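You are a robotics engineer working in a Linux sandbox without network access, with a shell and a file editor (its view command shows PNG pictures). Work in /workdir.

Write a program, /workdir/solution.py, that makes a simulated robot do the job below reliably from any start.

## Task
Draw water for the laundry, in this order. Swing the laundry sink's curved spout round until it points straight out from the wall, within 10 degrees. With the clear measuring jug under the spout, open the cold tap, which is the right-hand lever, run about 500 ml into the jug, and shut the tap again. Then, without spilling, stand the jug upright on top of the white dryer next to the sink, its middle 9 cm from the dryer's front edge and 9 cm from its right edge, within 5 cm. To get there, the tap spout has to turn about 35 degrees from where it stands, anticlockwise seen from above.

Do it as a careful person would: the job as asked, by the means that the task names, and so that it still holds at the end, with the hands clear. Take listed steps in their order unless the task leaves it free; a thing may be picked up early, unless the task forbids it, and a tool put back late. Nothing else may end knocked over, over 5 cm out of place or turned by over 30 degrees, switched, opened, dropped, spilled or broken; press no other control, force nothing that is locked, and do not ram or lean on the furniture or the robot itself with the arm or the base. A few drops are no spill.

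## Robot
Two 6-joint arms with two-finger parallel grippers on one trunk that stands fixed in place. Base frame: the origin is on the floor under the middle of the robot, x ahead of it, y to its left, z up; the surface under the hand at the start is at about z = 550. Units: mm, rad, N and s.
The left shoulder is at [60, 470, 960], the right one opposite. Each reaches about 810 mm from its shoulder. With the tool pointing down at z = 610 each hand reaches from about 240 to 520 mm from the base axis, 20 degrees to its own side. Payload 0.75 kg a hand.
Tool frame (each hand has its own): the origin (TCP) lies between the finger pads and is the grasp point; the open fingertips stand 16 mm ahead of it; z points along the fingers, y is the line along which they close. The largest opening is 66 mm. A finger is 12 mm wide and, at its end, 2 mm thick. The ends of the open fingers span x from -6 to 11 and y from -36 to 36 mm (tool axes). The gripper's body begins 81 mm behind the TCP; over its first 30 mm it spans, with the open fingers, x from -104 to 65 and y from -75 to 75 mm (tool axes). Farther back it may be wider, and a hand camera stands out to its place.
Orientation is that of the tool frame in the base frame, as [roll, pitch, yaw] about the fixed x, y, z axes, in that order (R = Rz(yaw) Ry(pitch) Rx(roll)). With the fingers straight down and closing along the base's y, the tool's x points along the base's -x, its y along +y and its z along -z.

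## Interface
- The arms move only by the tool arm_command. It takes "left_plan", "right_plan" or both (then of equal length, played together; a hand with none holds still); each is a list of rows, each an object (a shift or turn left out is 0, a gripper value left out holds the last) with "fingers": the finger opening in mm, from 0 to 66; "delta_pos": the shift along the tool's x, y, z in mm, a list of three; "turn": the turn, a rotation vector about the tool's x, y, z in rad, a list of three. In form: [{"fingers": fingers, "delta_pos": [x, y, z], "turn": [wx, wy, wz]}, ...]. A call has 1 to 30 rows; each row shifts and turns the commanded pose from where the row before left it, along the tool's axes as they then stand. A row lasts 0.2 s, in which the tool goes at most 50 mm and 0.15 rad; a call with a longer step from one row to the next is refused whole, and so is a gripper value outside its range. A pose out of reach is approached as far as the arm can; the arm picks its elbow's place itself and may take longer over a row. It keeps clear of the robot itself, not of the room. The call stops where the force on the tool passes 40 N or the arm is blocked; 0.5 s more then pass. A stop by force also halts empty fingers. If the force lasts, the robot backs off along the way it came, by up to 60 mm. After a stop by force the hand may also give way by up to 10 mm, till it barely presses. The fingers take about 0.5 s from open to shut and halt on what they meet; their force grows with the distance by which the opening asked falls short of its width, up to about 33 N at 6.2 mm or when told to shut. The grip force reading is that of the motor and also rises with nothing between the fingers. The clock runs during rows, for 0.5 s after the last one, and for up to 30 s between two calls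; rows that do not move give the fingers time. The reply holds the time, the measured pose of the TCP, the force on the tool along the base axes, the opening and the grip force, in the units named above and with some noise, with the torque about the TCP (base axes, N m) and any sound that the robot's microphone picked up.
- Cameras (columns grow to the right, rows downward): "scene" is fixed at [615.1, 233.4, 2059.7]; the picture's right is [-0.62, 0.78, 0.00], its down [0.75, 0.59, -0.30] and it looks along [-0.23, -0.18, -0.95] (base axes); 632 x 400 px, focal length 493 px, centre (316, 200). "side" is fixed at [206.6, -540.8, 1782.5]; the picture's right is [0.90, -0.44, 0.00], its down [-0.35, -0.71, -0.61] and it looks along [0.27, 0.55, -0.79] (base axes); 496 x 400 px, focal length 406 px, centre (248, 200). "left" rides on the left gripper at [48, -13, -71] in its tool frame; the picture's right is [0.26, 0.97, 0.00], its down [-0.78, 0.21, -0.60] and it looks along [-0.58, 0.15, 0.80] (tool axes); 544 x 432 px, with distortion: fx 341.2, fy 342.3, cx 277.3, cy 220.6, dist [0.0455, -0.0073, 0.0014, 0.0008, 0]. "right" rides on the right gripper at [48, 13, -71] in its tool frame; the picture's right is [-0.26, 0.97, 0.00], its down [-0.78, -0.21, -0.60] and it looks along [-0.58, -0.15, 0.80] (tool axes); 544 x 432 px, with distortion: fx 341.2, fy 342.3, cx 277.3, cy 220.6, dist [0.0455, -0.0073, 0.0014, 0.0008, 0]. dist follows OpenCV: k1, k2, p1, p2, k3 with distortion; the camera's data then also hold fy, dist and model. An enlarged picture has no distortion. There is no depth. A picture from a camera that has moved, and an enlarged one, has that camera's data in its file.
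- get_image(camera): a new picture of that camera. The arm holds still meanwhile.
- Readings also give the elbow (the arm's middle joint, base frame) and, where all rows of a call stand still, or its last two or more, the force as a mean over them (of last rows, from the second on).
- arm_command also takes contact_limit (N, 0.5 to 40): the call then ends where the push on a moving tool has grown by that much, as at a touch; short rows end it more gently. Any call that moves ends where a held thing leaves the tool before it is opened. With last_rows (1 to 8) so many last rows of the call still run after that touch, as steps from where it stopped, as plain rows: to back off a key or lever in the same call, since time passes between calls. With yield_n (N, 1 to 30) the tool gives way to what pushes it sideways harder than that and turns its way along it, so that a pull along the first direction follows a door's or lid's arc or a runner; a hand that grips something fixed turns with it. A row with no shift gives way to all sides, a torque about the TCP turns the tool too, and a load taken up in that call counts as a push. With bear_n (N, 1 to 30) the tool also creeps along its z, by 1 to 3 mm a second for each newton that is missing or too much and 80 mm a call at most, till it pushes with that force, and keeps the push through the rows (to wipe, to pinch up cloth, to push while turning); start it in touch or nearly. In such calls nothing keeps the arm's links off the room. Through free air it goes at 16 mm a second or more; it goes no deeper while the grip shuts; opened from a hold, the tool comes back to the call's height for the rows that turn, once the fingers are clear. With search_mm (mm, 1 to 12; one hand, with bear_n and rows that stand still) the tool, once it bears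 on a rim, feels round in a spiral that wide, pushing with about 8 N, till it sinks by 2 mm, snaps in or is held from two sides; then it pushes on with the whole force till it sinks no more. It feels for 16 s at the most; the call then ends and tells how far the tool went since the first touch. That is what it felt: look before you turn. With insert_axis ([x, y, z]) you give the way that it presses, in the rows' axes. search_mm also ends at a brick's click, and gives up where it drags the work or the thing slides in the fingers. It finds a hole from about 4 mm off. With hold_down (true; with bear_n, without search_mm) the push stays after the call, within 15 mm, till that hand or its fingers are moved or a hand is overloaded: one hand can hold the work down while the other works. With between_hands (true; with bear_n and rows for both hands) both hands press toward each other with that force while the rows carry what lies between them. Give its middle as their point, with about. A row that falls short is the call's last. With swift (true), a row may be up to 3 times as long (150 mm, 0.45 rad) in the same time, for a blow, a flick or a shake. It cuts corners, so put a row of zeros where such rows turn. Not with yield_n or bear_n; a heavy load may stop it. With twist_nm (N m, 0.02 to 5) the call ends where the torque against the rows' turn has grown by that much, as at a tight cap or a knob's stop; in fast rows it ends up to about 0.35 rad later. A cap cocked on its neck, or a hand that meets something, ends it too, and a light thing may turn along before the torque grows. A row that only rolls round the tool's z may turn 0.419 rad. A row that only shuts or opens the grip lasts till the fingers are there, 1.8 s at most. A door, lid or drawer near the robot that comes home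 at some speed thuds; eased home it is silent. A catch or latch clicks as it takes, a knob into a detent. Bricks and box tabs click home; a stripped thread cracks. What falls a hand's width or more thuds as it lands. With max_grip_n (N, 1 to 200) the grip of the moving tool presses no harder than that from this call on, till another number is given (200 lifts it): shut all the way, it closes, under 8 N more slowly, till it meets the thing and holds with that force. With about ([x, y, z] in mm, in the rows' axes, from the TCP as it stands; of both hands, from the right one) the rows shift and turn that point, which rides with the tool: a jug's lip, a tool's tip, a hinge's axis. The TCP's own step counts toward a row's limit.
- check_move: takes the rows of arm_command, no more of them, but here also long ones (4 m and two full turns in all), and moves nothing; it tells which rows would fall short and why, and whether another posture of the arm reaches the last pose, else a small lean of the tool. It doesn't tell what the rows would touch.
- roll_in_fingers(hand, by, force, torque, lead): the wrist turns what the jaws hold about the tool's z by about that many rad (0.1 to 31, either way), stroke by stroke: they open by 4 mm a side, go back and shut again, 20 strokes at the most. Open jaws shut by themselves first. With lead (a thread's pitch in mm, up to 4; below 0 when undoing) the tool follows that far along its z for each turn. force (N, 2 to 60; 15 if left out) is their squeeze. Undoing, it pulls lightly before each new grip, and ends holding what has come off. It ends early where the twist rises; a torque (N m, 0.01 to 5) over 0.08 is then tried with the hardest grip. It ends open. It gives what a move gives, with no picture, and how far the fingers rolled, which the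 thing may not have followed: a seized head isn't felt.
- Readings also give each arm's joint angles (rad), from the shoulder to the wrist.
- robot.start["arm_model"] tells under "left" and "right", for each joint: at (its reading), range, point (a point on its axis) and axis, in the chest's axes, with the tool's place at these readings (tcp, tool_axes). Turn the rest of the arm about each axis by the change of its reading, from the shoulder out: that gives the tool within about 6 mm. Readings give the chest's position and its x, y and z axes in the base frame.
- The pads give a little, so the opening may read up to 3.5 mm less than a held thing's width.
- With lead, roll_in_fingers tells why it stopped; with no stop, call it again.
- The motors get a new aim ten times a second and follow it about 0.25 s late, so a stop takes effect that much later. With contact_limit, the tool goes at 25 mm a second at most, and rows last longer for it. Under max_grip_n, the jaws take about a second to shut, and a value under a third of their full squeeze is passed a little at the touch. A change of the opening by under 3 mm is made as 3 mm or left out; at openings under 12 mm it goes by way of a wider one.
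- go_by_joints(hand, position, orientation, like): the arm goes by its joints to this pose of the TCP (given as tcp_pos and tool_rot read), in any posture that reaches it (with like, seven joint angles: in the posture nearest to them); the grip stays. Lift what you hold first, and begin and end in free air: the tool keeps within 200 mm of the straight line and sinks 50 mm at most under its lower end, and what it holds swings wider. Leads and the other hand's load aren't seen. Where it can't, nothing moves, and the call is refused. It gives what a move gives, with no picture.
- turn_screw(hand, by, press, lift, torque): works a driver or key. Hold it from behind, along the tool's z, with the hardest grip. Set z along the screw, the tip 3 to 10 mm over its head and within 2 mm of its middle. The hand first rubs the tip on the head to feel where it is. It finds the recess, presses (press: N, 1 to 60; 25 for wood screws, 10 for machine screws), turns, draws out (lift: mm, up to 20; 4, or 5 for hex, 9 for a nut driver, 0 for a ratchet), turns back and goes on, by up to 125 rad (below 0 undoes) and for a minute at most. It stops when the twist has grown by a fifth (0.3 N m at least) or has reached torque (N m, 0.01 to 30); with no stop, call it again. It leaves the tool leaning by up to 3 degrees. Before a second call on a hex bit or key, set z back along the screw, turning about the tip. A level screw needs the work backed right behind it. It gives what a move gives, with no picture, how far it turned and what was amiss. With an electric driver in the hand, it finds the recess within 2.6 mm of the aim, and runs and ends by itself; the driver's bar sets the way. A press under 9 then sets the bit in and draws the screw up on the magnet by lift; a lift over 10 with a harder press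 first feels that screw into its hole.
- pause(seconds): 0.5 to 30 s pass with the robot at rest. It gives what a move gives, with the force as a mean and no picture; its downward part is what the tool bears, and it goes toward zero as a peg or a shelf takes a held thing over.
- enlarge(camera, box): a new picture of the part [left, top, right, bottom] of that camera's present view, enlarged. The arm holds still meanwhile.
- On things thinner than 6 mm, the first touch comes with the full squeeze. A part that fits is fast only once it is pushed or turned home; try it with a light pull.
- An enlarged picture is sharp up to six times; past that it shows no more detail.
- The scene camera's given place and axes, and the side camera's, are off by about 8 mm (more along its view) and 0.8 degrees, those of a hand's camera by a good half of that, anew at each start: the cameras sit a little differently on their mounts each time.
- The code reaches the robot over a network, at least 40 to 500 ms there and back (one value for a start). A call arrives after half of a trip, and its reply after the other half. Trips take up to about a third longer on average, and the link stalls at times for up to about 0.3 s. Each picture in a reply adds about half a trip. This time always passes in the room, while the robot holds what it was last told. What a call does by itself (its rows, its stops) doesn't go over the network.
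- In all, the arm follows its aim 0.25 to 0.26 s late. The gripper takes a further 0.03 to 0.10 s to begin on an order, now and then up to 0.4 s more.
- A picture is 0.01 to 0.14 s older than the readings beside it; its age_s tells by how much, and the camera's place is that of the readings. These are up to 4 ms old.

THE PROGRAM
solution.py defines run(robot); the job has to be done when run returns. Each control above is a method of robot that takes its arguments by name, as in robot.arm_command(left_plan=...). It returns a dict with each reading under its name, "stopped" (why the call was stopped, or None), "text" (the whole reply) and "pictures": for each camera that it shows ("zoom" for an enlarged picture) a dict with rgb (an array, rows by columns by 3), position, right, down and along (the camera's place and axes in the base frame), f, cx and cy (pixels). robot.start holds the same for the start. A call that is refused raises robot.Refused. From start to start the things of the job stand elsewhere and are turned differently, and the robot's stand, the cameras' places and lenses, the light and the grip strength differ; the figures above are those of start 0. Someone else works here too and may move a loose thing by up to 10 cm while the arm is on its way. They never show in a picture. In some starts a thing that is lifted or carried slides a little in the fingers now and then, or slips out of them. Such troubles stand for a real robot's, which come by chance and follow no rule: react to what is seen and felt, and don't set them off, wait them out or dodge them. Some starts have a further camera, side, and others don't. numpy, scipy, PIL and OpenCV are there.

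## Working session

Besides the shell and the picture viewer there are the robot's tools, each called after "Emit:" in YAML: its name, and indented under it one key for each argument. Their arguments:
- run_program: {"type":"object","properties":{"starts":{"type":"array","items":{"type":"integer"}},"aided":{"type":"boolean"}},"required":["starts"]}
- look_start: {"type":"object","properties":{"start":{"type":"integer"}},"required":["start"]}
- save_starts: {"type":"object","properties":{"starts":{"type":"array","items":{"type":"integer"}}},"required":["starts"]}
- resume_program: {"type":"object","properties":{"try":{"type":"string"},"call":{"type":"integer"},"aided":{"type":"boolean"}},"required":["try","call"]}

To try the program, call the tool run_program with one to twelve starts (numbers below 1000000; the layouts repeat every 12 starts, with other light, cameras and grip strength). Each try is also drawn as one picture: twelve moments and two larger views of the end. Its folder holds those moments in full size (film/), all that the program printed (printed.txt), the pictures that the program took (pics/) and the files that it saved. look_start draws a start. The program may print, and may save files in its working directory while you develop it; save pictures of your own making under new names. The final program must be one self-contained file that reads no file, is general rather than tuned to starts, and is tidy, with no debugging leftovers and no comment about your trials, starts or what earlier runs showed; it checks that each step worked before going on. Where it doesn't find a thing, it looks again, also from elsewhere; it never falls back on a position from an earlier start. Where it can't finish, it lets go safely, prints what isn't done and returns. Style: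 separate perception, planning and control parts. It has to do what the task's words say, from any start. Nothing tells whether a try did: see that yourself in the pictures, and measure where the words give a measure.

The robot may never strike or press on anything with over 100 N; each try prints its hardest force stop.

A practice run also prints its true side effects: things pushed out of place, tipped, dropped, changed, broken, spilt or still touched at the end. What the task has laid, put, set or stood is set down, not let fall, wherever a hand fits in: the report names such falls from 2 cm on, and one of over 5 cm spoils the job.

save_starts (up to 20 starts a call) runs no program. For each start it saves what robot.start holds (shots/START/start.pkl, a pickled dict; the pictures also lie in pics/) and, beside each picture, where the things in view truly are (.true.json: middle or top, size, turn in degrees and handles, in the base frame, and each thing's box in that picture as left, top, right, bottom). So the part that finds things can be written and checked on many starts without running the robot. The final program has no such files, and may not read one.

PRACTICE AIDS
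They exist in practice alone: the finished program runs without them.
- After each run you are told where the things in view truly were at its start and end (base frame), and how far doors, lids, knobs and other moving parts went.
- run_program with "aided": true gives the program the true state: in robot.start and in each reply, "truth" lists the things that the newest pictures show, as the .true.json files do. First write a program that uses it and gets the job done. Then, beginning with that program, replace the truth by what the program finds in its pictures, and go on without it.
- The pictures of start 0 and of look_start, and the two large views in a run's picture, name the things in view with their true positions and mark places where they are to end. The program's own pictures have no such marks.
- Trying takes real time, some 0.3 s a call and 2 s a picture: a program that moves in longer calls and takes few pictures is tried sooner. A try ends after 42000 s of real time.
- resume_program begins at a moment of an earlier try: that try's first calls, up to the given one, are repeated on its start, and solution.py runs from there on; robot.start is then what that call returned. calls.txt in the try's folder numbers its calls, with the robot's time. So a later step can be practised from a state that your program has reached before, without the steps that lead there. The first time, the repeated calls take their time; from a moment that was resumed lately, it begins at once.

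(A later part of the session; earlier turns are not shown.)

```bash
cd /workdir; cat dev/src/20_vision.py
```

```text
# --------------------------------------------------------------------------------------
# Perception: matching outlines to pictures
# --------------------------------------------------------------------------------------

class Outline:
    """Points on edges, with their tangents.

    `light` is 1 where the picture is brighter to the left of the tangent, -1 where it is
    darker there, and 0 where it may be either, or a thin line.
    """

    def __init__(self, points, tangents, light=0):
        self.points = np.asarray(points, float)
        self.tangents = np.asarray(tangents, float)
        self.light = np.zeros(len(self.points)) + light

    @classmethod
    def path(cls, corners, spacing, light=0):
        corners = np.asarray(corners, float)
        steps = np.diff(corners, axis=0)
        run = np.r_[0, np.cumsum(np.linalg.norm(steps, axis=1))]
        count = max(1, round(run[-1] / spacing))
        at = (np.arange(count) + 0.5) * run[-1] / count
        points = np.column_stack([np.interp(at, run, axis) for axis in corners.T])
        return cls(points, unit(steps[np.searchsorted(run, at) - 1]), light)

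    def __add__(self, other):
        return Outline(np.vstack([self.points, other.points]),
                       np.vstack([self.tangents, other.tangents]),
                       np.r_[self.light, other.light])

    def only(self, keep):
        return Outline(self.points[keep], self.tangents[keep], self.light[keep])

    def placed(self, origin, axes):
        return Outline(self.points @ axes.T + origin, self.tangents @ axes.T, self.light)


def arc(x, y, z, radius, first=0.0, last=2 * np.pi, count=49):
    angles = np.linspace(first, last, count)
    return np.column_stack([x + radius * np.cos(angles), y + radius * np.sin(angles),
                            np.full(count, z)])


def tube(corners, eye, spacing, half_width, half_depth, light=0):
    """The two sides of a bent tube as an eye sees them; its width lies along y."""
    core = Outline.path(corners, spacing)
    across = unit(np.cross(core.tangents, core.points - eye))
    deep = unit(np.cross(core.tangents, [0, 1, 0]))
    wide = np.cross(deep, core.tangents)
    a, b = (half * np.sum(across * axis, axis=1, keepdims=True)
            for half, axis in ((half_width, wide), (half_depth, deep)))
    side = (half_width * a * wide + half_depth * b * deep) / np.hypot(a, b)
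    return (Outline(core.points + side, core.tangents, light)
            + Outline(core.points - side, core.tangents, -light))


class View:
    """A picture, freed of distortion, with its camera's pose and its edges."""

    def __init__(self, picture):
        self.position = np.array(picture["position"], float)
        left, _, right = np.linalg.svd(
            np.column_stack([picture["right"], picture["down"], picture["along"]]))
        self.axes = left @ right
        self.focal = np.array([picture["f"], picture.get("fy", picture["f"])])
        self.centre = np.array([picture["cx"], picture["cy"]]) - 0.5
        self.rgb = np.asarray(picture["rgb"])
        self.size = np.array(self.rgb.shape[1::-1])
        if "dist" in picture:
            lens = np.diag(np.r_[self.focal, 1])
            lens[:2, 2] = self.centre
            maps = cv2.initUndistortRectifyMap(lens, np.array(picture["dist"], float), None, lens,
                                               tuple(self.size.tolist()), cv2.CV_32FC1)
            self.rgb = cv2.remap(self.rgb, *maps, cv2.INTER_CUBIC, borderMode=cv2.BORDER_REPLICATE)
        self.grey = np.log(self.rgb.astype(np.float32).mean(axis=2) + 30)
        self.free = np.ones(self.grey.shape, np.float32)
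        self.match = 0.0
        self._edges = {}

    def edges(self, blur=0.0):
        """Per pixel: the way the brightness rises, and the lie of fine lines as a double angle.

        Both level off at 1, so that the faint edges of clear plastic count as much as bold ones.
        """
        if 0.0 not in self._edges:
            sharp = smooth(self.grey, 0.9)
            rise_y, rise_x = np.gradient(sharp)
            rise = np.dstack([rise_x, rise_y]) / (np.hypot(rise_x, rise_y) + 0.02)[..., None]
            dy, dx = np.gradient(sharp - smooth(self.grey, 2.5))
            xx, yy, xy = (smooth(product, 1.3) for product in (dx * dx, dy * dy, dx * dy))
            grain = np.percentile(xx + yy, 35) + 2e-8
            lines = np.dstack([xx - yy, 2 * xy]) / (xx + yy + 5 * grain)[..., None]
            self._edges[0.0] = np.dstack([rise, lines]) * self.free[..., None]
        if blur not in self._edges:
            self._edges[blur] = smooth(self._edges[0.0], blur)
        return self._edges[blur]

    def move(self, error):
        self.position = self.position + error[:3]
        self.axes = from_rotvec(error[3:]) @ self.axes

    def hide(self, polygon):
        """Leave out what lies within a polygon of the room."""
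        self.free = cv2.fillPoly(self.free.copy(), [np.round(self.project(polygon)).astype(np.int32)], 0)
        self._edges = {}
        return self

    def project(self, points):
        local = (np.asarray(points, float) - self.position) @ self.axes
        return self.centre + self.focal * local[..., :2] / np.maximum(local[..., 2:], 1.0)

    def shows(self, points):
        return sample(self.free, self.project(points)) > 0.5

    def trace(self, points, tangents):
        """Pixels of edge points, and the direction to their left in the picture."""
        pixels = self.project(points)
        ahead = self.project(points + tangents) - pixels
        return pixels, unit(ahead[..., ::-1] * [1, -1] + 1e-9)

    def evidence(self, pixels, normals, light=0, blur=0.0):
        """How well an edge shows at these pixels, from -1 to 1."""
        field = sample(self.edges(blur), pixels)
        x, y = normals[..., 0], normals[..., 1]
        return np.where(light, light * (field[..., 0] * x + field[..., 1] * y),
                        field[..., 2] * (x * x - y * y) + field[..., 3] * 2 * x * y)

    def score(self, outline, blur=0.0):
        return self.evidence(*self.trace(outline.points, outline.tangents), outline.light, blur).mean()


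def smooth(image, sigma):
    return cv2.GaussianBlur(image, (0, 0), sigma)


def sample(image, pixels):
    """Values between the pixels; zero outside the picture."""
    spots = np.clip(pixels, -9, 9999).astype(np.float32)
    rows = spots.reshape(-1, spots.shape[-2] if spots.ndim > 1 else 1, 2)
    values = cv2.remap(image, rows, None, cv2.INTER_LINEAR)
    return values.reshape(spots.shape[:-1] + image.shape[2:])


def grid(*axes):
    return np.stack(np.meshgrid(*axes, indexing="ij"), axis=-1).reshape(-1, len(axes))


def span(half, step):
    return np.arange(-(half // step), half // step + 1) * step


def scan(view, outline, origins, axes, blur):
    """Mean evidence for an outline at each of many placements."""
    scores = []
    for first in range(0, len(origins), 1000):
        turned = np.swapaxes(axes[first:first + 1000], 1, 2)
        points = outline.points @ turned + origins[first:first + 1000, None]
        scores.append(view.evidence(*view.trace(points, outline.tangents @ turned),
                                    blur=blur).mean(axis=1))
    return np.concatenate(scores)


def refine(model, start, mean, covariance, reaches=(5, 4, 3, 2, 2)):
    """Draw outlines onto the nearest edges, under a Gaussian prior on their parameters.

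    `model(parameters, guess)` lists pairs of view and outline, where `guess` settles which
    points are in sight. Returns the parameters, their covariance and the mean evidence.
    """
    best, prior = np.array(start, float), np.linalg.inv(covariance)
    nudges = np.diag(np.sqrt(np.diag(covariance)) * 1e-3)
    for reach in reaches:
        shifts = np.arange(-reach, reach + 0.01, 0.25)
        slopes, gaps, trust, shown = [], [], [], []
        nudged = [model(best + nudge, best) for nudge in nudges]
        for index, (view, outline) in enumerate(model(best, best)):
            if not len(outline.points):
                continue
            pixels, normals = view.trace(outline.points, outline.tangents)
            profile = view.evidence(pixels[:, None] + shifts[:, None] * normals[:, None],
                                    normals[:, None], outline.light[:, None])
            peak = (profile - 0.1 * (shifts / reach) ** 2).argmax(axis=1)
            strength = profile[np.arange(len(peak)), peak]
            moved = [pairs[index][1].points for pairs in nudged]
            slopes.append(np.sum((view.project(moved) - pixels) * normals, axis=2).T)
            gaps.append(shifts[peak])
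            trust.append(np.clip(strength - 0.1, 0, 0.5) * (np.abs(shifts[peak]) < reach))
            shown.append(profile[:, np.abs(shifts) <= 1].max(axis=1))
        if not gaps:
            return best, covariance, 0.0
        slopes = np.vstack(slopes) / np.diag(nudges)
        gaps, trust, step = np.concatenate(gaps), np.concatenate(trust), np.zeros(len(best))
        for _ in range(4):
            weights = trust / (1 + ((gaps - slopes @ step) / (0.4 * reach)) ** 2) ** 2
            information = slopes.T * weights @ slopes + prior
            step = np.linalg.solve(information, slopes.T * weights @ gaps + prior @ (mean - best))
        best = best + step
    shown = np.concatenate(shown)
    return best, np.linalg.inv(information), shown.sum() / (len(shown) + 8)
```

```bash
cd /workdir; cat dev/src/30_things.py dev/src/40_eyes.py
```

```text
# --------------------------------------------------------------------------------------
# Perception: the things of the job
# --------------------------------------------------------------------------------------

class Sink(Frame):
    """The sink, as a frame under the tap's pivot with x toward the wall."""

    FLOOR, RIM = 551.0, 860.0
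    FRONT, BACK, SIDE, WALL = -545.0, -54.7, 280.4, 8.5     # outside of the rim, its width
    FLOOR_FRONT, FLOOR_BACK, FLOOR_SIDE = -505.0, -87.0, 255.0
    LEDGE_BACK, LEDGE_SIDE = 52.0, 277.6
    DRAIN = np.array([-269.0, 0.0, 552.0])
    SPOUT_REACH, SPOUT_KNEE, OUTLET = 190.0, 1114.0, 1061.0
    LEVER_HUB, LEVER_LENGTH = 910.0, 87.0

    @classmethod
    def outline(cls):
        def rim(inset):
            corners = [(cls.BACK - 38, cls.SIDE - 38), (cls.FRONT + 38, cls.SIDE - 38),
                       (cls.FRONT + 38, 38 - cls.SIDE), (cls.BACK - 38, 38 - cls.SIDE)]
            return np.vstack([arc(x, y, cls.RIM, 38 - inset, i * np.pi / 2, (i + 1) * np.pi / 2, 7)
                              for i, (x, y) in enumerate(corners)])

        inner = rim(cls.WALL)
        ledge = [[x, y * cls.LEDGE_SIDE, cls.RIM] for x, y in
                 ((-42, -1), (cls.LEDGE_BACK, -1), (cls.LEDGE_BACK, 1), (-42, 1))]
        return (Outline.path(rim(0), 16, 1) + Outline.path(np.vstack([inner, inner[0]]), 16, -1)
                + Outline.path(ledge, 16, 1) + Outline.path(arc(*cls.DRAIN, 30.2), 6, -1)
                + Outline.path(arc(*cls.DRAIN, 20.4), 8, 1))

    def in_sight(self, eye, points):
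        """Which points the sink's own walls do not hide from an eye."""
        eye, points = self.to_local(eye), self.to_local(points)
        low = points[:, 2] < self.RIM - 20
        if eye[2] < self.RIM + 20:
            return low
        x, y, _ = (points + (self.RIM - points[:, 2:]) / (eye[2] - points[:, 2:]) * (eye - points)).T
        return ~low | ((x > self.FRONT + self.WALL) & (x < self.BACK)
                       & (np.abs(y) < self.SIDE - self.WALL))

    def landmarks(self, eye):
        outline = self.outline().placed(self.origin, self.axes)
        return outline.only(self.in_sight(eye, outline.points))

    def drain_disc(self):
        return self.to_base(arc(*self.DRAIN, 47))

    def clearance(self, points):
        """The least gap between points and the sink's inner walls."""
        x, y, z = self.to_local(points).T
        front, back, side = (np.interp(z, [self.FLOOR, self.RIM], limits) for limits in (
            (self.FLOOR_FRONT, self.FRONT + self.WALL), (self.FLOOR_BACK, self.BACK - self.WALL),
            (self.FLOOR_SIDE, self.SIDE - self.WALL)))
        return np.min([x - front, back - x, side - np.abs(y)])

    def spout_point(self, angle, height):
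        """On the line through the outlet; the angle is 0 when the spout points straight out."""
        return self.to_base(rot_z(angle) @ [-self.SPOUT_REACH, 0, height])

    def spout_angle_at(self, point):
        return bearing(-self.to_local(point))

    def spout_outline(self, eye, angle):
        bend = self.SPOUT_REACH / 2
        arch = arc(-bend, self.SPOUT_KNEE, 0, bend, 0.6, np.pi, 20)[:, [0, 2, 1]]
        axes = self.axes @ rot_z(angle)
        return tube(np.vstack([arch, [-self.SPOUT_REACH, 0, self.OUTLET]]),
                    (eye - self.origin) @ axes, 8, 10.5, 10.5).placed(self.origin, axes)

    def lever_point(self, angle, radius):
        """On the cold lever, which is shut at angle 0 and opens away from the wall."""
        return self.to_base([-radius * np.sin(angle), -60.7 - 0.184 * radius,
                             self.LEVER_HUB + radius * np.cos(angle)])

    def lever_angle_at(self, point):
        x, _, z = self.to_local(point)
        return np.arctan2(-x, z - self.LEVER_HUB)

    def lever_outline(self, eye, angle):
        ends = [self.lever_point(angle, radius) for radius in (25, self.LEVER_LENGTH - 2)]
        return tube(ends, eye, 3, 5, 5)


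def find_angle(view, outline_at, angles, blur):
    """The angle at which a turning part shows best, and how well."""
    scores = [view.score(outline_at(view.position, angle), blur) for angle in angles]
    return angles[np.argmax(scores)], max(scores)


def find_upright(view, outline, xs, ys, yaws, blur):
    """The places of a grid where an outline shows best, the best first."""
    places = grid(xs, ys, yaws)
    scores = scan(view, outline, places * [1, 1, 0], from_rotvec(places * [0, 0, 1]), blur)
    return places[np.argsort(-scores)]


def find_sink(picture):
    """The sink in the picture of a fixed camera, with the quality of the match."""
    view, outline = View(picture), Sink.outline()
    sparse = outline.only(np.arange(len(outline.points)) % 2 == 0)
    rough = find_upright(view, sparse, 800 + span(160, 10), -250 + span(250, 10),
                         span(radians(16), radians(2)), 2.0)[0]

    def model(place, guess):
        frame, guessed = Sink(*place), Sink(*guess)
        points = guessed.to_base(outline.points)
        keep = view.shows(points) & guessed.in_sight(view.position, points)
        return [(view, outline.only(keep).placed(frame.origin, frame.axes))]

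    place, _, match = refine(model, rough, rough, np.diag([15, 15, radians(2)]) ** 2)
    return Sink(*place), match


class Jug(Frame):
    """The jug, as a frame in the middle of its base with x toward its handle."""

    HEIGHT, TOP_RADIUS, FOOT_RADIUS, WALL, BOTTOM = 145.5, 59.7, 50.0, 2.5, 4.0
    LIP, LIP_WIDTH = 12.0, 0.31
    HANDLE = np.array([[62, 0, 134], [84, 0, 134], [92, 0, 130], [96, 0, 121], [94, 0, 36]])
    SCALE = np.array([5.5, 22.5, 38.1, 53.7, 68.4, 82.5, 96.2, 109.7, 122.5])   # every 125 ml

    @classmethod
    def radius(cls, height):
        return cls.FOOT_RADIUS + (cls.TOP_RADIUS - cls.FOOT_RADIUS) * height / cls.HEIGHT

    @classmethod
    def body(cls, eye, lip=0.0):
        rim = arc(0, 0, cls.HEIGHT, cls.TOP_RADIUS, count=97)
        bulge = lip * np.exp(-(np.linspace(-np.pi, np.pi, 97) / cls.LIP_WIDTH) ** 2)
        rim[:, :2] *= 1 + bulge[:, None] / cls.TOP_RADIUS
        outline = Outline.path(rim, 6) + Outline.path(arc(0, 0, cls.BOTTOM, cls.FOOT_RADIUS), 9)
        half = np.arccos(min(cls.radius(eye[2]) / np.hypot(*eye[:2]), 1.0))
        for angle in bearing(eye) + np.array([half, -half]):
            ends = np.array([[cls.radius(height), 0, height] for height in (10.0, 130.0)])
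            outline += Outline.path(ends @ rot_z(angle).T, 8)
        return outline

    def outline(self, eye):
        eye = self.to_local(eye)
        outline = self.body(eye, self.LIP) + tube(self.HANDLE, eye, 6, 12, 4.5)
        for index, height in enumerate(self.SCALE[1:]):
            end = radians(-94 if index % 2 else -102)
            outline += Outline.path(arc(0, 0, height, self.radius(height), radians(-111), end, 4), 4)
        return outline.placed(self.origin, self.axes)


def fit_jug(views, jug, reaches=(7, 5, 4, 3, 2)):
    """Refine a jug's place; returns it with the match in the parts that are in sight."""
    height = jug.origin[2]

    def model(place, guess):
        return [(view, Jug(*place, height).outline(view.position).only(
            view.shows(Jug(*guess, height).outline(view.position).points))) for view in views]

    place, _, match = refine(model, jug.vector(), jug.vector(),
                             np.diag([6, 6, radians(8)]) ** 2, reaches)
    return Jug(*place, height), match


def jug_score(views, jug, blur):
    return np.mean([view.score(jug.outline(view.position), blur) for view in views])


def find_jug(views, middle, half):
    """The upright jug within `half` of a point of the surface it stands on, and its score."""
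    places = middle + grid(span(half, 3.0), span(half, 3.0), [0.0])
    scores = np.zeros(len(places))
    blurs = [1.5 * view.focal[0] / np.linalg.norm(middle - view.position) for view in views]
    for view, blur in zip(views, blurs):
        eye = view.position - middle
        body = Jug.body(np.array([np.hypot(*eye[:2]), 0, eye[2]]))
        facing = np.outer(bearing((view.position - places).T), UP)
        scores += scan(view, body, places, from_rotvec(facing), blur)
    found = []
    for _ in range(3):
        x, y, z = place = places[scores.argmax()]
        scores[np.linalg.norm(places - place, axis=1) < 12] = -np.inf
        turned = [Jug(x, y, yaw, z) for yaw in radians(np.arange(0, 360, 4))]
        jug = max(turned, key=lambda jug: jug_score(views, jug, np.mean(blurs)))
        found.append(fit_jug(views, jug)[0])
    return max(((jug, jug_score(views, jug, 0.0)) for jug in found), key=lambda pair: pair[1])


def water_in(view, jug):
    """Millilitres in the jug, from the blue-green disc of the water's surface; 0 if none shows."""
    red, green, _ = np.moveaxis(np.log(smooth(view.rgb.astype(np.float32), 1.2) + 4), 2, 0)
    heights = np.arange(Jug.BOTTOM, Jug.HEIGHT - 5, 0.5)

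    def tint(margin):
        rings = [arc(0, 0, height, Jug.radius(height) - Jug.WALL + margin) for height in heights]
        return sample(green - red, view.project(jug.to_base(rings)))

    contrast = np.clip(tint(-3) - tint(3), -0.05, 0.05).mean(axis=1)
    if contrast.max() < 0.015:
        return 0.0
    return np.interp(heights[contrast.argmax()], Jug.SCALE, 125 * np.arange(len(Jug.SCALE)))


class Dryer(Frame):
    """The dryer, as a frame in the front right corner of its top."""

    TOP = 850.0
    EDGES = Outline.path([[0, 420, 0], [0, 10, 0]], 10, 1) + Outline.path([[10, 0, 0], [480, 0, 0]], 10, 1)

    def outline(self):
        return self.EDGES.placed(self.origin, self.axes)


def find_dryer(views, sink):
    """The dryer to the left of the sink, with the quality of the match."""
    corners = sink.to_base(grid(Sink.FRONT + span(100, 2.5), Sink.SIDE + 140 + span(110, 2.5), [Dryer.TOP]))
    best = max((scores.max(), *corners[scores.argmax(), :2], yaw)
               for yaw in sink.yaw + span(radians(6), radians(0.75))
               for scores in [sum(view.evidence(*view.trace(
                   Dryer(0, 0, yaw).outline().points + corners[:, None], Dryer(0, 0, yaw).outline().tangents),
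                   1, 1.0).mean(axis=1) for view in views)])
    rough = np.array(best[1:])

    def model(place, guess):
        return [(view, Dryer(*place, Dryer.TOP).outline().only(
            view.shows(Dryer(*guess, Dryer.TOP).outline().points))) for view in views]

    place, _, match = refine(model, rough, rough, np.diag([4, 4, radians(1)]) ** 2, (3, 2, 2))
    return Dryer(*place, Dryer.TOP), match


def clutter(view, spots, radius):
    """For each spot of a plain top, the share of the disc round it that shows texture or edges."""
    detail = np.abs(smooth(view.grey, 1.0) - smooth(view.grey, 2.0))
    disc = grid(span(radius, 3.0), span(radius, 3.0), [0.0])
    disc = disc[np.linalg.norm(disc, axis=1) < radius]
    return (sample(detail, view.project(spots[:, None] + disc)) > 0.012).mean(axis=1)
# --------------------------------------------------------------------------------------
# Perception: where the cameras and the hands truly are
# --------------------------------------------------------------------------------------

def as_seen(outline, view, error):
    """Move an outline so that the view shows it as a camera that is off by `error` would."""
    return outline.placed(-view.position - error[:3], np.eye(3)).placed(
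        view.position, from_rotvec(-error[3:]))


def register(view, outline, covariance):
    """Error of a camera's pose (shift, turn), found from an outline of known place."""
    turn_spread = np.sqrt(np.trace(covariance[3:, 3:]) / 3)
    start = np.zeros(6)
    if turn_spread > radians(0.5):
        rays = outline.placed(-view.position, np.eye(3))
        rays = rays.only(unit(rays.points) @ view.axes[:, 2] > 0.5)
        half = 3.5 * turn_spread
        turns = grid(span(half, radians(0.6)), span(half, radians(0.6)),
                     span(half, radians(1.4))) @ view.axes.T
        if len(rays.points):
            origins = np.tile(view.position, (len(turns), 1))
            start[3:] = turns[scan(view, rays, origins, from_rotvec(-turns), 2.5).argmax()]

    def model(error, guess):
        return [(view, as_seen(outline, view, error).only(
            view.shows(as_seen(outline, view, guess).points)))]

    return refine(model, start, np.zeros(6), covariance, (7, 6, 4, 3, 3, 2, 2))


def finger_outline():
    """The ends of the open fingers as the hand's camera sees them, in the tool frame."""
    def finger(side):
        upper, lower = np.array([8.5, 33.0 * side, 15.6]), np.array([-1.7, 33.0 * side, 15.6])
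        outer = upper + [0, side, 0]
        return (Outline.path([outer + [5.8, 14.0 * side, -30], outer], 2.5, -side)
                + Outline.path([upper, lower], 1.3, -side)
                + Outline.path([lower, lower + [-10.3, 2.7 * side, -30]], 2.5, -side))

    return finger(1) + finger(-1)


def mask_fingers(view):
    """Leave out the dark shapes that reach in from the lower border of a hand's picture."""
    level = np.log(30 + 0.33 * np.percentile(view.rgb.mean(axis=2), 80))
    dark = cv2.morphologyEx((smooth(view.grey, 1.5) < level).astype(np.uint8), cv2.MORPH_OPEN,
                            np.ones((5, 5), np.uint8))
    labels = cv2.connectedComponents(dark)[1]
    third = view.size[1] // 3
    fingers = np.isin(labels, np.r_[labels[-1], labels[third:, 0], labels[third:, -1]]) & (dark > 0)
    view.free = 1 - cv2.dilate(fingers.astype(np.float32), np.ones((9, 9), np.uint8))


class Eye:
    """A hand's camera. Each look at the sink also teaches it the errors of its arm.

    The errors are a shift of the arm's foot, an offset of each joint and the camera's seat
    on the gripper; a Kalman filter keeps them and hands the first two to the arm.
    """

    SPREAD = np.r_[20, 20, 3, radians([1.2, 0.8, 0.8, 2.2, 1.0, 2.2]), [4.5] * 3, radians([0.3] * 3)]
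    PER_PICTURE = np.r_[[1.5] * 3, radians([0.25] * 3)]
    GOOD_MATCH = 0.45

    def __init__(self, robot, arm):
        self.robot, self.arm = robot, arm
        self.errors, self.covariance = np.zeros(15), np.diag(self.SPREAD ** 2)
        self.residue = np.zeros(6)      # what the newest picture showed beyond the filter
        self.view = None

    def _effect(self, view, of_arm=True):
        """Shift and turn of the camera for each of the errors."""
        effect = np.zeros((6, 15))
        effect[:3, 9:12] = effect[3:, 12:] = self.arm.chain.pose(self.arm.read)[1]
        if of_arm:
            effect[:3, :3] = np.eye(3)
            effect[:, 3:9] = self.arm.chain.jacobian(self.arm.read, view.position)
        return effect

    def _learn(self, effect, expected, error, left):
        gain = self.covariance @ effect.T @ np.linalg.inv(expected)
        self.errors = self.errors + gain @ error
        self.covariance = self.covariance - gain @ (expected - left) @ gain.T
        self.arm.shift, self.arm.offset = self.errors[:3], self.errors[3:9]
        return error - effect @ gain @ error

    def _place(self, view):
        view.move(self._effect(view) @ self.errors + self.residue)
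        return view

    def find_fingers(self, picture):
        """Learn the camera's seat from where the open fingers show."""
        view = View(picture)
        position, axes = self.arm.chain.pose(self.arm.read)
        fingers = finger_outline().placed(position, axes)
        shifts = grid(span(13, 1.0), span(13, 1.0), span(13.5, 1.5))
        scores = view.evidence(*view.trace(fingers.points - shifts[:, None], fingers.tangents),
                               fingers.light, blur=2.5).mean(axis=1)
        effect = self._effect(view, of_arm=False)
        expected = effect @ self.covariance @ effect.T + np.diag((self.PER_PICTURE / 3) ** 2)
        error, left, match = refine(lambda error, _: [(view, as_seen(fingers, view, error))],
                                    np.r_[shifts[scores.argmax()], 0, 0, 0], np.zeros(6),
                                    expected, (8, 6, 4, 3, 2))
        if match > 0.7:
            self._learn(effect, expected, error, left)
        return match > 0.7

    def take(self, picture, landmarks=None):
        """Place a picture truly; `landmarks(eye position)` gives the outline to check it by."""
        view = View(picture)
        mask_fingers(view)
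        self.residue, effect = np.zeros(6), self._effect(view)
        self._place(view)
        view.match = 0.0
        if landmarks is not None:
            expected = effect @ self.covariance @ effect.T + np.diag(self.PER_PICTURE ** 2)
            error, left, view.match = register(view, landmarks(view.position), expected)
            if view.match > self.GOOD_MATCH and error @ np.linalg.solve(expected, error) < 40:
                self.residue = self._learn(effect, expected, error, left)
                view.move(error)
            else:
                view.match = 0.0
        self.view = view
        return view

    def look(self, landmarks=None):
        hand = self.arm.hand
        return self.take(self.robot.get_image(camera=hand)["pictures"][hand], landmarks)

    def zoom(self, point, half_height):
        """An enlarged picture round a point, from where the last look was taken."""
        view = self.view
        depth = max((point - view.position) @ view.axes[:, 2], 50.0)
        half = np.clip(half_height * view.focal[1] / depth / view.size[1], 1 / 12, 1 / 2) * view.size
        middle = np.clip(view.project(point), half, view.size - half)
        box = np.r_[np.ceil(middle - half), np.floor(middle + half)].astype(int).tolist()
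        return self.take_zoom(self.robot.enlarge(camera=self.arm.hand, box=box)["pictures"]["zoom"])

    def take_zoom(self, picture):
        close = self._place(View(picture))
        rows, columns = np.indices(close.grey.shape)
        rays = (np.dstack([columns, rows]) - close.centre) / close.focal
        close.free = sample(self.view.free, self.view.centre + self.view.focal * rays)
        return close
```

```bash
cd /workdir; cat dev/src/45_planning.py dev/src/50_control.py
```

```text
# --------------------------------------------------------------------------------------
# Planning
# --------------------------------------------------------------------------------------

HAND_BOX = np.vstack([grid([-104, 65], [-75, 75], [-81, -130]), grid([0], [-50, 50], [0])])
EASY_STRETCH, MOST_STRETCH = 550.0, 590.0


def radial_pose(shoulder, toward, distance, height, tilt):
    """A pose in the arm's own vertical plane, `distance` out on the way to a point."""
    heading = bearing(toward - shoulder)
    position = shoulder + distance * rot_z(heading)[:, 0]
    return np.r_[position[:2], height], tool_axes(heading, tilt)


def distance_out(shoulder, point):
    return np.hypot(*(point - shoulder)[:2])


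def backed_off(pose, distance):
    position, axes = pose
    return position - distance * axes[:, 2], axes


def raised(pose, height):
    return pose[0] + height * UP, pose[1]


def held(jug, hold):
    """The tool's pose for a hold that is given in the jug's frame."""
    return jug.to_base(hold[0]), jug.axes @ hold[1]


def watch_pose(shoulder, point, wrist_height, wrist_reach, tilt):
    """For the left camera: over the sink's side, short of the right hand's room."""
    reach = min(np.sqrt(wrist_reach ** 2 - (wrist_height - shoulder[2]) ** 2),
                distance_out(shoulder, point) - 400)
    return backed_off(radial_pose(shoulder, point, reach, wrist_height, tilt), -200)


def spout_pose(sink, angle):
    return sink.spout_point(angle, 1098), tool_axes(sink.yaw + radians(8), radians(65))


def lever_pose(shoulder, sink, angle):
    """From a little to the right, which keeps the hand out of the stream and the wrist bent."""
    heading = bearing(sink.lever_point(0, 74) - shoulder) + radians(14)
    axes = tool_axes(heading, radians(80))
    return backed_off((sink.lever_point(angle, 74), axes), -5)


def rim_hold(angle, side, lean):
    """A pinch on the jug's wall, `angle` round from the handle."""
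    height = Jug.HEIGHT - 13
    slope = np.arctan2(Jug.TOP_RADIUS - Jug.FOOT_RADIUS, Jug.HEIGHT)
    axes = rot_z(angle) @ rot_y(slope) @ tool_axes(side * np.pi / 2, lean)
    return rot_z(angle) @ [Jug.radius(height) - Jug.WALL / 2, 0, height], axes


def handle_hold():
    """Across the handle and down to the wall, which the fingertips prop against the weight."""
    tips = np.array([Jug.radius(82) - 1, 0, 82])
    return backed_off((tips, tool_axes(np.pi, radians(45))), 16)


def jug_way(shoulder, jug, target, turn):
    """Places of the jug as it is moved and turned just over the sink's floor."""
    count = int(max(np.linalg.norm(target.origin - jug.origin) / 15, abs(turn) / radians(7))) + 2
    inward = unit((shoulder - target.origin) * [1, 1, 0]) * 30 * abs(turn) / np.pi
    return [Jug(*(jug.origin + (target.origin - jug.origin) * s + inward * np.sin(np.pi * s))[:2],
                jug.yaw + turn * s, jug.origin[2]) for s in np.linspace(0, 1, count)]


def plan_shift(arm, sink, jug, target):
    """A rim hold and a way to bring the jug to its target, or as far round as the arm can."""
    def cost(hold, way):
        q, worst = None, 0.0
        for pose in [raised(held(way[0], hold), 60)] + [held(place, hold) for place in way]:
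            before, q = q, arm.chain.solve(pose[0] - arm.shift, pose[1], q)
            if q is None or q[4] < radians(20) or sink.clearance(HAND_BOX @ pose[1].T + pose[0]) < 12:
                return np.inf
            if before is not None and np.abs(q - before).max() > 1:
                return np.inf
            worst = max(worst, arm.chain.stretch(pose[0] - arm.shift, pose[1]))
        return np.inf if worst > MOST_STRETCH else max(worst, EASY_STRETCH)

    angles = radians([40, 55, 70, 85, 100, 115, 130])
    choices = grid(np.r_[angles, -angles], [1, -1], radians([0, 10, -10, 20, -20, 30, -30]))
    for share in (1.0, 0.75, 0.5, 0.25, 0.0):
        way = jug_way(arm.shoulder, jug, target, share * wrap(target.yaw - jug.yaw))
        checked = way[:-1:3] + way[-1:]
        costs = [cost(rim_hold(*choice), checked) + 25 * abs(choice[2]) + 5 * abs(abs(choice[0]) - 1.5)
                 for choice in choices]
        if np.isfinite(min(costs)):
            return rim_hold(*choices[np.argmin(costs)]), way
    raise Failure("the jug stands where the hand cannot take it")


def carry_poses(shoulder, waypoints, step):
    """Tool poses that take the jug's base through waypoints, its handle toward the shoulder."""
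    run = np.r_[0, np.cumsum(np.linalg.norm(np.diff(waypoints, axis=0), axis=1))]
    count = int(run[-1] / step) + 3
    eased = np.cumsum(np.minimum(np.minimum(np.arange(count), np.arange(count)[::-1]) + 1, 3))
    places = np.column_stack([np.interp(eased * run[-1] / eased[-1], run, axis)
                              for axis in np.transpose(waypoints)])
    return [held(Jug(x, y, bearing(shoulder - [x, y, z]), z), handle_hold()) for x, y, z in places]


def choose_spot(view, dryer):
    """The asked place on the dryer, or the nearest within its allowance that is well clear."""
    offsets = grid(span(30, 3.0), span(30, 3.0), [0.0])
    offsets = offsets[np.linalg.norm(offsets, axis=1) <= 30]
    spots = dryer.to_base(offsets + [SPOT_FROM_EDGES, SPOT_FROM_EDGES, 0])
    cost = np.linalg.norm(offsets, axis=1) + 3000 * clutter(view, spots, Jug.FOOT_RADIUS + 20)
    return spots[cost.argmin()]
# --------------------------------------------------------------------------------------
# Control
# --------------------------------------------------------------------------------------

class Arm:
    """One arm, commanded in true poses: it allows for joint errors, friction and load."""

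    STIFFNESS = np.array([80.0, 135.0, 165.0, 40.0, 37.0, 20.0])         # N m per rad
    FRICTION = radians([0.15, 0.85, 0.5, 0.25, 0.3, 0.3])                # dead band, each way
    DROOP = radians([0.0, 0.43, 0.17, 0.0, 0.06, 0.0])
    MAX_ROWS = 30

    def __init__(self, robot, hand):
        self.robot, self.hand = robot, hand
        self.chain = Chain(robot.start, hand)
        self.shift = np.zeros(3)            # true place of the arm's foot less the given one
        self.offset = np.zeros(6)           # true joints less the readings
        self.trim = np.zeros(6)             # what the aim has to add beyond the modelled lead
        self.heading = np.zeros(6)          # the way each joint last moved
        self.weight, self.weight_at = 0.0, np.zeros(3)      # the load, placed in the tool frame
        self.borne = 0.0                    # as much of it as the aim allows for so far
        self._note(robot.start)
        self.aim = self.chain.pose(self.read)
        self.goal = self.read.copy()        # the readings that the aim is meant to give

    def _note(self, reply):
        self.reply = reply
        self.read = np.array(reply[f"{self.hand}_joint angles"])[Chain.JOINTS]
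        self.width = reply[f"{self.hand}_gripper_width"]
        self.force = np.array(reply[f"{self.hand}_wrist_force"])
        self.clock = reply["clock"]

    @property
    def joints(self):
        return self.read + self.offset

    @property
    def shoulder(self):
        return self.chain.shoulder + self.shift

    def pose(self, q=None):
        position, axes = self.chain.pose(self.joints if q is None else q)
        return position + self.shift, axes

    def solve(self, position, axes, near=None):
        q = self.chain.solve(position - self.shift, axes, self.joints if near is None else near)
        if q is None:
            raise Failure(f"the {self.hand} arm cannot reach {np.round(position)}")
        return q

    def _aim_for(self, goal):
        """The pose to command so that the soft joints come to rest at `goal`."""
        step = goal - self.goal
        moves = np.abs(step) > radians(0.04)
        self.heading[moves] = np.sign(step[moves])
        self.goal = goal
        self.borne += np.clip(self.weight - self.borne, -1, 1)
        position, axes = self.chain.pose(goal)
        lever = self.chain.jacobian(goal, position + axes @ self.weight_at)[2] / 1000
        return self.chain.pose(goal + self.FRICTION * self.heading - self.DROOP + self.trim
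                               + self.borne * lever / self.STIFFNESS)

    def _rows_to(self, aim):
        (start, start_axes), (end, end_axes) = self.aim, aim
        turn = to_rotvec(start_axes.T @ end_axes)
        count = int(max(np.linalg.norm(end - start) / 48, np.linalg.norm(turn) / 0.14)) + 1
        self.aim = aim
        return [{"delta_pos": ((end - start) / count @ start_axes
                               @ from_rotvec(turn * i / count)).tolist(),
                 "turn": (turn / count).tolist()} for i in range(count)]

    def _send(self, rows, **options):
        for first in range(0, len(rows), self.MAX_ROWS):
            plan = {f"{self.hand}_plan": rows[first:first + self.MAX_ROWS]}
            self._note(self.robot.arm_command(**plan, **options))
            if self.reply["stopped"]:
                self.aim, self.goal = self.chain.pose(self.read), self.read.copy()
                self.heading[:] = self.trim[:] = self.borne = 0
                return False
        return True

    def follow(self, path, fingers=None, **options):
        """Play true joint angles, one to a row. False if the arm was stopped."""
        rows = [row for q in path for row in self._rows_to(self._aim_for(q - self.offset))]
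        if fingers is not None:
            rows[0]["fingers"] = fingers
        return self._send(rows, **options)

    def through(self, poses, **options):
        path = [self.goal + self.offset]
        for position, axes in poses:
            path.append(self.solve(position, axes, path[-1]))
        return self.follow(path[1:], **options)

    def line(self, pose, step=25.0, **options):
        """Move the TCP along a straight line, `step` mm to a row."""
        position, axes = pose
        start, start_axes = self.pose(self.goal + self.offset)
        turn = to_rotvec(axes @ start_axes.T)
        count = int(max(np.linalg.norm(position - start), 250 * np.linalg.norm(turn)) / step) + 1
        return self.through([(start + (position - start) * s, from_rotvec(turn * s) @ start_axes)
                             for s in np.arange(1, count + 1) / count], **options)

    def go(self, pose):
        """Swing by the joints through free air, to the posture with the least rolled wrist."""
        self.trim[:] = 0
        self.aim = position, axes = self._aim_for(self.solve(*pose, np.zeros(6)) - self.offset)
        like = np.zeros(7)
        like[Chain.JOINTS] = self.goal
        self._note(self.robot.go_by_joints(
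            hand=self.hand, position=position.tolist(), like=like.tolist(),
            orientation=Rotation.from_matrix(axes).as_euler("xyz").tolist()))
        if self.reply["stopped"]:
            raise Failure(f"the {self.hand} arm met something on its way")

    def miss(self):
        return np.linalg.norm(self.chain.pose(self.goal)[0] - self.chain.pose(self.read)[0])

    def settle(self, tolerance=2.0, tries=2):
        """Take out what is left between the goal and the readings."""
        for _ in range(tries):
            if self.miss() < tolerance:
                break
            error = self.goal - self.read
            off = np.abs(error) > radians(0.1)
            self.trim[off] += error[off]
            self.heading[off] = np.sign(error[off])
            self.follow([self.goal + self.offset])

    def grip(self, opening, force=200):
        self._send([{"fingers": opening}, {}], max_grip_n=force)
        return self.width

    def wait(self):
        """Stand still for a moment, which also renews the readings."""
        self._send([{}])
```

```bash
cd /workdir; cat dev/src/60_job.py dev/hooks.py dev/x_full.py
```

```text
# --------------------------------------------------------------------------------------
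# The job
# --------------------------------------------------------------------------------------

class Job:
    LEVER_OPEN = radians(33)
    JUG_WEIGHT = 1.3
    JUG_SEEN = 0.27

    def __init__(self, robot):
        self.robot = robot
        self.arm, self.left = Arm(robot, "right"), Arm(robot, "left")
        self.eye, self.left_eye = Eye(robot, self.arm), Eye(robot, self.left)
        self.homes = {arm: arm.pose() for arm in (self.arm, self.left)}
        self.sink = self.dryer = self.spot = self.jug = self.stream = None
        self.volume = 0.0

    def note(self, *what):
        pass

    # Poses that several steps share

    def over_sink(self):
        return radial_pose(self.arm.shoulder, self.sink.to_base(Sink.DRAIN), 330, 1130, radians(-5))

    def in_sink(self):
        return radial_pose(self.arm.shoulder, self.sink.to_base(Sink.DRAIN), 385, 860, 0.0)

    def over_dryer(self):
        beside = self.sink.to_base([Sink.FRONT + 60, Sink.SIDE + 130, 0])
        return radial_pose(self.arm.shoulder, beside, 440, 1150, radians(-3))

    # Finding the sink and the dryer

    def survey(self):
        pictures = self.robot.start["pictures"]
        self.eye.find_fingers(pictures["right"])
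        self.left_eye.find_fingers(pictures["left"])
        for name in ("scene", "side", "right"):
            if name in pictures:
                sink, match = find_sink(pictures[name])
                if match > 0.25 and self.eye.take(pictures["right"], sink.landmarks).match:
                    self.sink = sink
                    break
        else:
            raise Failure("the sink was not found")
        self.arm.go(self.over_dryer())
        view = self.eye.look(self.sink.landmarks)
        self.dryer, match = find_dryer([view], self.sink)
        self.spot = choose_spot(view, self.dryer)
        self.note("dryer", self.sink.to_local(self.dryer.origin), match, self.dryer.to_local(self.spot))
        self.arm.go(self.over_sink())
        self.eye.look(self.sink.landmarks)

    # The spout

    def look_at_spout(self, expected):
        self.arm.go(backed_off(spout_pose(self.sink, expected), 200))
        angle, score = find_angle(self.eye.look(), self.sink.spout_outline, span(radians(70), radians(0.5)), 1.5)
        self.note("spout", np.degrees(angle), score)
        return angle

    def lead_round(self, pose_at, angle_at, aim, target, step, tolerance, tries=4):
        """Lead a gripped part round its pivot until the readings show it at the target."""
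        for _ in range(tries):
            error = target - angle_at(self.arm.pose()[0])
            self.note("lead", np.degrees([aim, error]))
            if abs(error) < tolerance:
                return True
            count = int(abs(error) / step) + 1
            moved = self.arm.through([pose_at(aim + error * (i + 1) / count) for i in range(count)])
            aim = aim + error if moved else angle_at(self.arm.pose()[0])
        return False

    def swing_spout(self):
        arm, sink = self.arm, self.sink
        angle = self.look_at_spout(radians(-35))
        for _ in range(3):
            if abs(angle) < radians(4):
                break
            arm.line(backed_off(spout_pose(sink, angle), 70), 35)
            arm.line(backed_off(spout_pose(sink, angle), -4), 18)
            if arm.grip(0, force=15) > 10:
                self.lead_round(lambda a: backed_off(spout_pose(sink, a), -4), sink.spout_angle_at,
                                angle, 0.0, radians(3.5), radians(1.5))
            arm.grip(66)
            arm.line(backed_off(arm.pose(), 100), 30)
            angle = self.look_at_spout(0.0)
        if abs(angle) > radians(7):
            raise Failure("the spout does not point straight out")
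        self.stream = sink.spout_point(angle, Sink.FLOOR)
        arm.go(self.over_sink())

    # The empty jug

    def post_left_camera(self):
        self.left_eye.errors[:3] = self.left.shift = self.arm.shift
        for height, reach, tilt in ((1300, 560, 15), (1120, 570, 28)):
            self.left.go(watch_pose(self.left.shoulder, self.stream, height, reach, radians(tilt)))
            self.note("left", self.left_eye.look(self.sink.landmarks).match)

    def look_for_jug(self, middle, half, eyes):
        views = []
        for eye in eyes:
            eye.look(self.sink.landmarks)
            views.append(eye.zoom(middle + 70 * UP, half + 100).hide(self.sink.drain_disc()))
        jug, score = find_jug(views, middle, half)
        self.note("jug", jug, score)
        return jug if score > self.JUG_SEEN else None

    def locate_jug(self):
        eyes = (self.eye, self.left_eye)
        rough = self.look_for_jug(self.stream, 170, eyes)
        jug = rough and self.look_for_jug(rough.origin, 30, eyes)
        if jug is None:
            raise Failure("the jug was not found")
        return jug

    def still_there(self, jug):
        now = self.look_for_jug(jug.origin, 20, [self.left_eye])
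        return (now is not None and np.linalg.norm(now.origin - jug.origin) < 10
                and abs(wrap(now.yaw - jug.yaw)) < radians(15))

    def shift_jug(self, jug, target):
        arm = self.arm
        hold, way = plan_shift(arm, self.sink, jug, target)
        self.note("pinch", hold[0], hold[1][:, 2], len(way))
        arm.go(raised(held(jug, hold), 60))
        if self.still_there(jug) and arm.line(held(jug, hold), 12):
            arm.settle(3.0, 1)
            arm.grip(0)
            arm.weight = self.JUG_WEIGHT
            arm.through([raised(held(jug, hold), 8)] + [raised(held(place, hold), 16) for place in way])
            self.note("shifted")
            arm.weight = 0.0
            arm.line(raised(held(way[-1], hold), -3), 6)
            self.note("down")
            arm.grip(66)
        arm.line(raised(arm.pose(), 65), 20)
        arm.go(self.in_sink())

    def set_jug_under_spout(self):
        self.post_left_camera()
        target = Jug(*self.stream[:2], bearing(self.arm.shoulder - self.stream), Sink.FLOOR)
        jug = self.locate_jug()
        self.arm.go(self.in_sink())
        for _ in range(6):
            if (np.linalg.norm(jug.origin - target.origin) < 20
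                    and abs(wrap(jug.yaw - target.yaw)) < radians(14)):
                self.jug = jug
                return
            self.shift_jug(jug, target)
            jug = self.locate_jug()
        raise Failure("the jug could not be set under the spout")

    # The water

    def lever_seen_at(self):
        view = self.left_eye.zoom(self.sink.lever_point(radians(15), 45), 75)
        angle, score = find_angle(view, self.sink.lever_outline, radians(np.arange(-8, 85, 0.25)), 1.5)
        self.note("lever", np.degrees(angle), score)
        return angle

    def gauge(self):
        volume = water_in(self.left_eye.zoom(self.jug.origin + 70 * UP, 115), self.jug)
        self.note("water", volume)
        return volume

    def lever_pose(self, angle):
        return lever_pose(self.arm.shoulder, self.sink, angle)

    def fill_jug(self):
        arm, sink = self.arm, self.sink
        arm.go(radial_pose(arm.shoulder, sink.lever_point(0, 74), 400, 1000, radians(20)))
        arm.go(backed_off(self.lever_pose(0), 150))
        self.jug = self.look_for_jug(self.jug.origin, 20, [self.left_eye])
        shut = self.lever_seen_at()
        arm.line(backed_off(self.lever_pose(0), 45), 25, fingers=50)
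        arm.line(self.lever_pose(0), 12)
        arm.settle()
        arm.grip(0)
        self.note("gripped")
        self.lead_round(self.lever_pose, sink.lever_angle_at, 0.0, self.LEVER_OPEN, radians(7), radians(3))
        readings = []
        while True:
            volume = self.gauge()
            arm.wait()
            readings.append((arm.clock, volume))
            if len(readings) >= 3:
                times, volumes = np.transpose(readings[-6:])
                rate = np.polyfit(times, volumes, 1)[0]
                if volume + rate * 2.0 > VOLUME or len(readings) > 60:
                    break
        aim = sink.lever_angle_at(arm.pose(arm.goal + arm.offset)[0])
        self.lead_round(self.lever_pose, sink.lever_angle_at, aim, radians(-2), radians(7), radians(1), 3)
        self.note("closed")
        arm.grip(50)
        arm.line(backed_off(self.lever_pose(0), 150), 25)
        self.lever_seen_at()
        self.volume = self.gauge()
        arm.go(radial_pose(arm.shoulder, sink.lever_point(0, 74), 400, 1000, radians(20)))
        arm.grip(66)

    # The full jug

    def take_jug(self):
        arm, hold = self.arm, handle_hold()
        arm.go(self.in_sink())
        jug = self.locate_jug()
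        arm.go(backed_off(held(jug, hold), 75))
        jug = self.look_for_jug(jug.origin, 20, [self.eye, self.left_eye])
        self.left.go(watch_pose(self.left.shoulder, self.stream, 1300, 560, radians(15)))
        self.left.go(self.homes[self.left])
        arm.line(backed_off(held(jug, hold), 12), 15)
        arm.settle()
        arm.line(held(jug, hold), 6)
        self.note("before grip")
        self.eye.look()
        arm.grip(0)
        self.note("handle")
        self.eye.look()
        self.jug = jug

    def carry_jug(self):
        arm, jug = self.arm, self.jug
        arm.weight = self.JUG_WEIGHT + self.volume * 0.00981
        arm.weight_at = (np.array([0, 0, 45]) - handle_hold()[0]) @ handle_hold()[1]
        arm.through([raised(held(jug, handle_hold()), 3 * i) for i in range(1, 9)])
        self.note("lifted")
        self.eye.look()
        low = jug.origin + 35 * UP
        arm.line(carry_poses(arm.shoulder, [low, low + UP], 10)[0], 8)
        inner = radial_pose(arm.shoulder, jug.origin, 445, 0, 0)[0]
        high = Sink.RIM + 60
        for waypoints in ([low, inner + 720 * UP, inner + high * UP],
                          [inner + high * UP, np.r_[self.spot[:2], high]]):
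            arm.through(carry_poses(arm.shoulder, waypoints, 12))
            self.note("carried")
            arm.settle(6, 1)
            self.note("settled")
            self.eye.look()

    def stand_jug(self):
        arm = self.arm
        pose = carry_poses(arm.shoulder, [self.spot + UP, self.spot], 10)[-1]
        for height in range(30, -61, -15):
            arm.line(raised(pose, height), 5)
            self.note("lower", height, arm.pose()[0] - pose[0])
            if arm.pose()[0][2] - pose[0][2] - height > 15:
                break
        arm.weight, arm.trim[:] = 0.0, 0
        rest = raised(pose, arm.pose()[0][2] - pose[0][2] - 4)
        arm.through([rest] * 7)
        self.note("rest", arm.pose()[0] - pose[0])
        self.eye.look()
        arm.grip(66)
        self.note("released", arm.pose()[0] - pose[0])
        arm.line(backed_off(arm.pose(), 90), 15)
        arm.go(self.over_dryer())
        self.eye.look(self.sink.landmarks)
        jug, score = find_jug([self.eye.zoom(self.spot + 70 * UP, 170)], self.spot, 60)
        self.note("jug", jug, score)
        arm.go(self.over_sink())

    def do(self):
        for step in (self.survey, self.swing_spout, self.set_jug_under_spout, self.fill_jug,
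                     self.take_jug, self.carry_jug, self.stand_jug):
            self.note(step.__name__)
            step()
import pickle as _pickle, json as _json
np.set_printoptions(precision=1, suppress=True, linewidth=200)
class Tap:
    "logs every call (without pixels) and keeps the newest truth"
    def __init__(s, robot):
        s._r=robot; s.start=robot.start; s.Refused=robot.Refused; s.truth={}; s.n=0; s.tag=''
        if 'arm_model' not in s.start:
            s.start=dict(s.start); s.start['arm_model']=_pickle.load(open('/workdir/shots/8/start.pkl','rb'))['arm_model']
        s._log('start',{},s.start)
    def _log(s,name,k,r):
        for t in r.get('truth',[]): s.truth[t['name']]=t
        q={a:b for a,b in r.items() if a!='pictures'}; q['pictures']={c:{a:b for a,b in p.items() if a!='rgb'} for c,p in r.get('pictures',{}).items()}
        with open('log.pkl','ab') as f: _pickle.dump((s.n,s.tag,name,k,q),f)
        s.n+=1
    def __getattr__(s,name):
        f=getattr(s._r,name)
        def g(**k):
            r=f(**k); s._log(name,k,r)
            if r.get('stopped'): print('STOP',s.n-1,s.tag,r['stopped'])
            return r
        return g
def show(A,name):
    p,R=A.pose(); g=A.chain.pose(A.goal+A.offset)[0]
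    print(f'{name}: t={A.clock} p={p} e={p-g} dq={np.degrees(A.read-A.goal).round(2).tolist()} F={A.force} w={A.width} q={np.degrees(A.read).round(0)}')
def true_jug(r):
    t=r.truth['measuring jug']; y=radians(t['yaw']); return Frame(t['centre'][0]-13.5*np.cos(y),t['centre'][1]-13.5*np.sin(y),y)
def snapshot(J):
    d=lambda o,skip:{k:v for k,v in o.__dict__.items() if k not in skip}
    def plain(v): return ('F',type(v).__name__,v.origin.copy(),v.yaw) if isinstance(v,Frame) else v
    return _pickle.dumps(dict(job={k:plain(v) for k,v in d(J,('robot','arm','left','eye','left_eye','homes','note','dials')).items() if not isinstance(v,(View,Arm,Eye)) and not hasattr(v,'robot')},
        homes=[J.homes[J.arm],J.homes[J.left]],arm=d(J.arm,('robot','chain','reply')),left=d(J.left,('robot','chain','reply')),eye=d(J.eye,('robot','arm','view')),left_eye=d(J.left_eye,('robot','arm','view'))))
def restore(J,run,call):
    with open(f'/workdir/runs/{run}/states.pkl','rb') as f:
        while True:
            n,s=_pickle.load(f)
            if n==call: break
    s=_pickle.loads(s)
    for k,v in s['job'].items(): setattr(J,k,globals()[v[1]](v[2][0],v[2][1],v[3],v[2][2]) if isinstance(v,tuple) and len(v)==4 and isinstance(v[0],str) else v)
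    for k in('arm','left','eye','left_eye'): getattr(J,k).__dict__.update(s[k])
    J.homes={J.arm:s['homes'][0],J.left:s['homes'][1]}; J.robot.n=call+1
def in_hand(r,A):
    t=r.truth['measuring jug']; p,R=A.pose(); c=(np.array(t['centre'])-p)@R; h=(np.array(t['handles'][0])-p)@R
    return f"tilt {t['tilt']} rel {np.degrees(np.arctan2(c[0]-h[0],c[2]-h[2])):.1f} h={h} foot {t['foot_top_z'][0]} tool {np.degrees(np.arccos(-R[2,2])):.1f}"
def noted(robot):
    r=Tap(robot); J=Job(r); out=open('notes.txt','w')
    def note(*w):
        A=J.arm; r.tag=w[0]; w=list(w); extra=''
        with open('states.pkl','ab') as f: _pickle.dump((r.n-1,snapshot(J)),f)
        if w[0]=='jug' and J.sink is not None:
            j=w[1]; w[1]=f'{J.sink.to_local(j.origin)[:2]} yaw {np.degrees(j.yaw-J.sink.yaw):.0f}'
            if 'measuring jug' in r.truth and 'tap spout' in r.truth:
                t=true_jug(r); extra=f" true {t.origin[:2]-r.truth['tap spout']['pivot'][:2]} yaw {np.degrees(t.yaw):.0f} tilt {r.truth['measuring jug']['tilt']}"
        elif w[0] in('lifted','carried','settled','rest','handle','lower','lean') and 'measuring jug' in r.truth: extra=' '+in_hand(r,A)
        if w[0] in('lever','water','lead','closed') and 'cold tap' in r.truth: extra=f" true {r.truth['cold tap'].get('now')}"
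        s=' '.join(f'{x:.2f}' if isinstance(x,float) else str(x) for x in w)+extra
        if w[0] not in('jug','water','lever','left','dryer','spout','pinch'):
            p=A.pose()[0]; s+=f' | e={p-A.pose(A.goal+A.offset)[0]} F={A.force.round(0)} w={A.width} q={np.degrees(A.read).round(0).astype(int).tolist()}'
        print(f'{max(A.clock,J.left.clock):5.1f} #{r.n-1}',s,file=out,flush=True)
    J.note=note
    return r,J
def run(robot):
    r,J=noted(robot)
    try: J.do()
    except Failure as e: print('FAILED',e)
```

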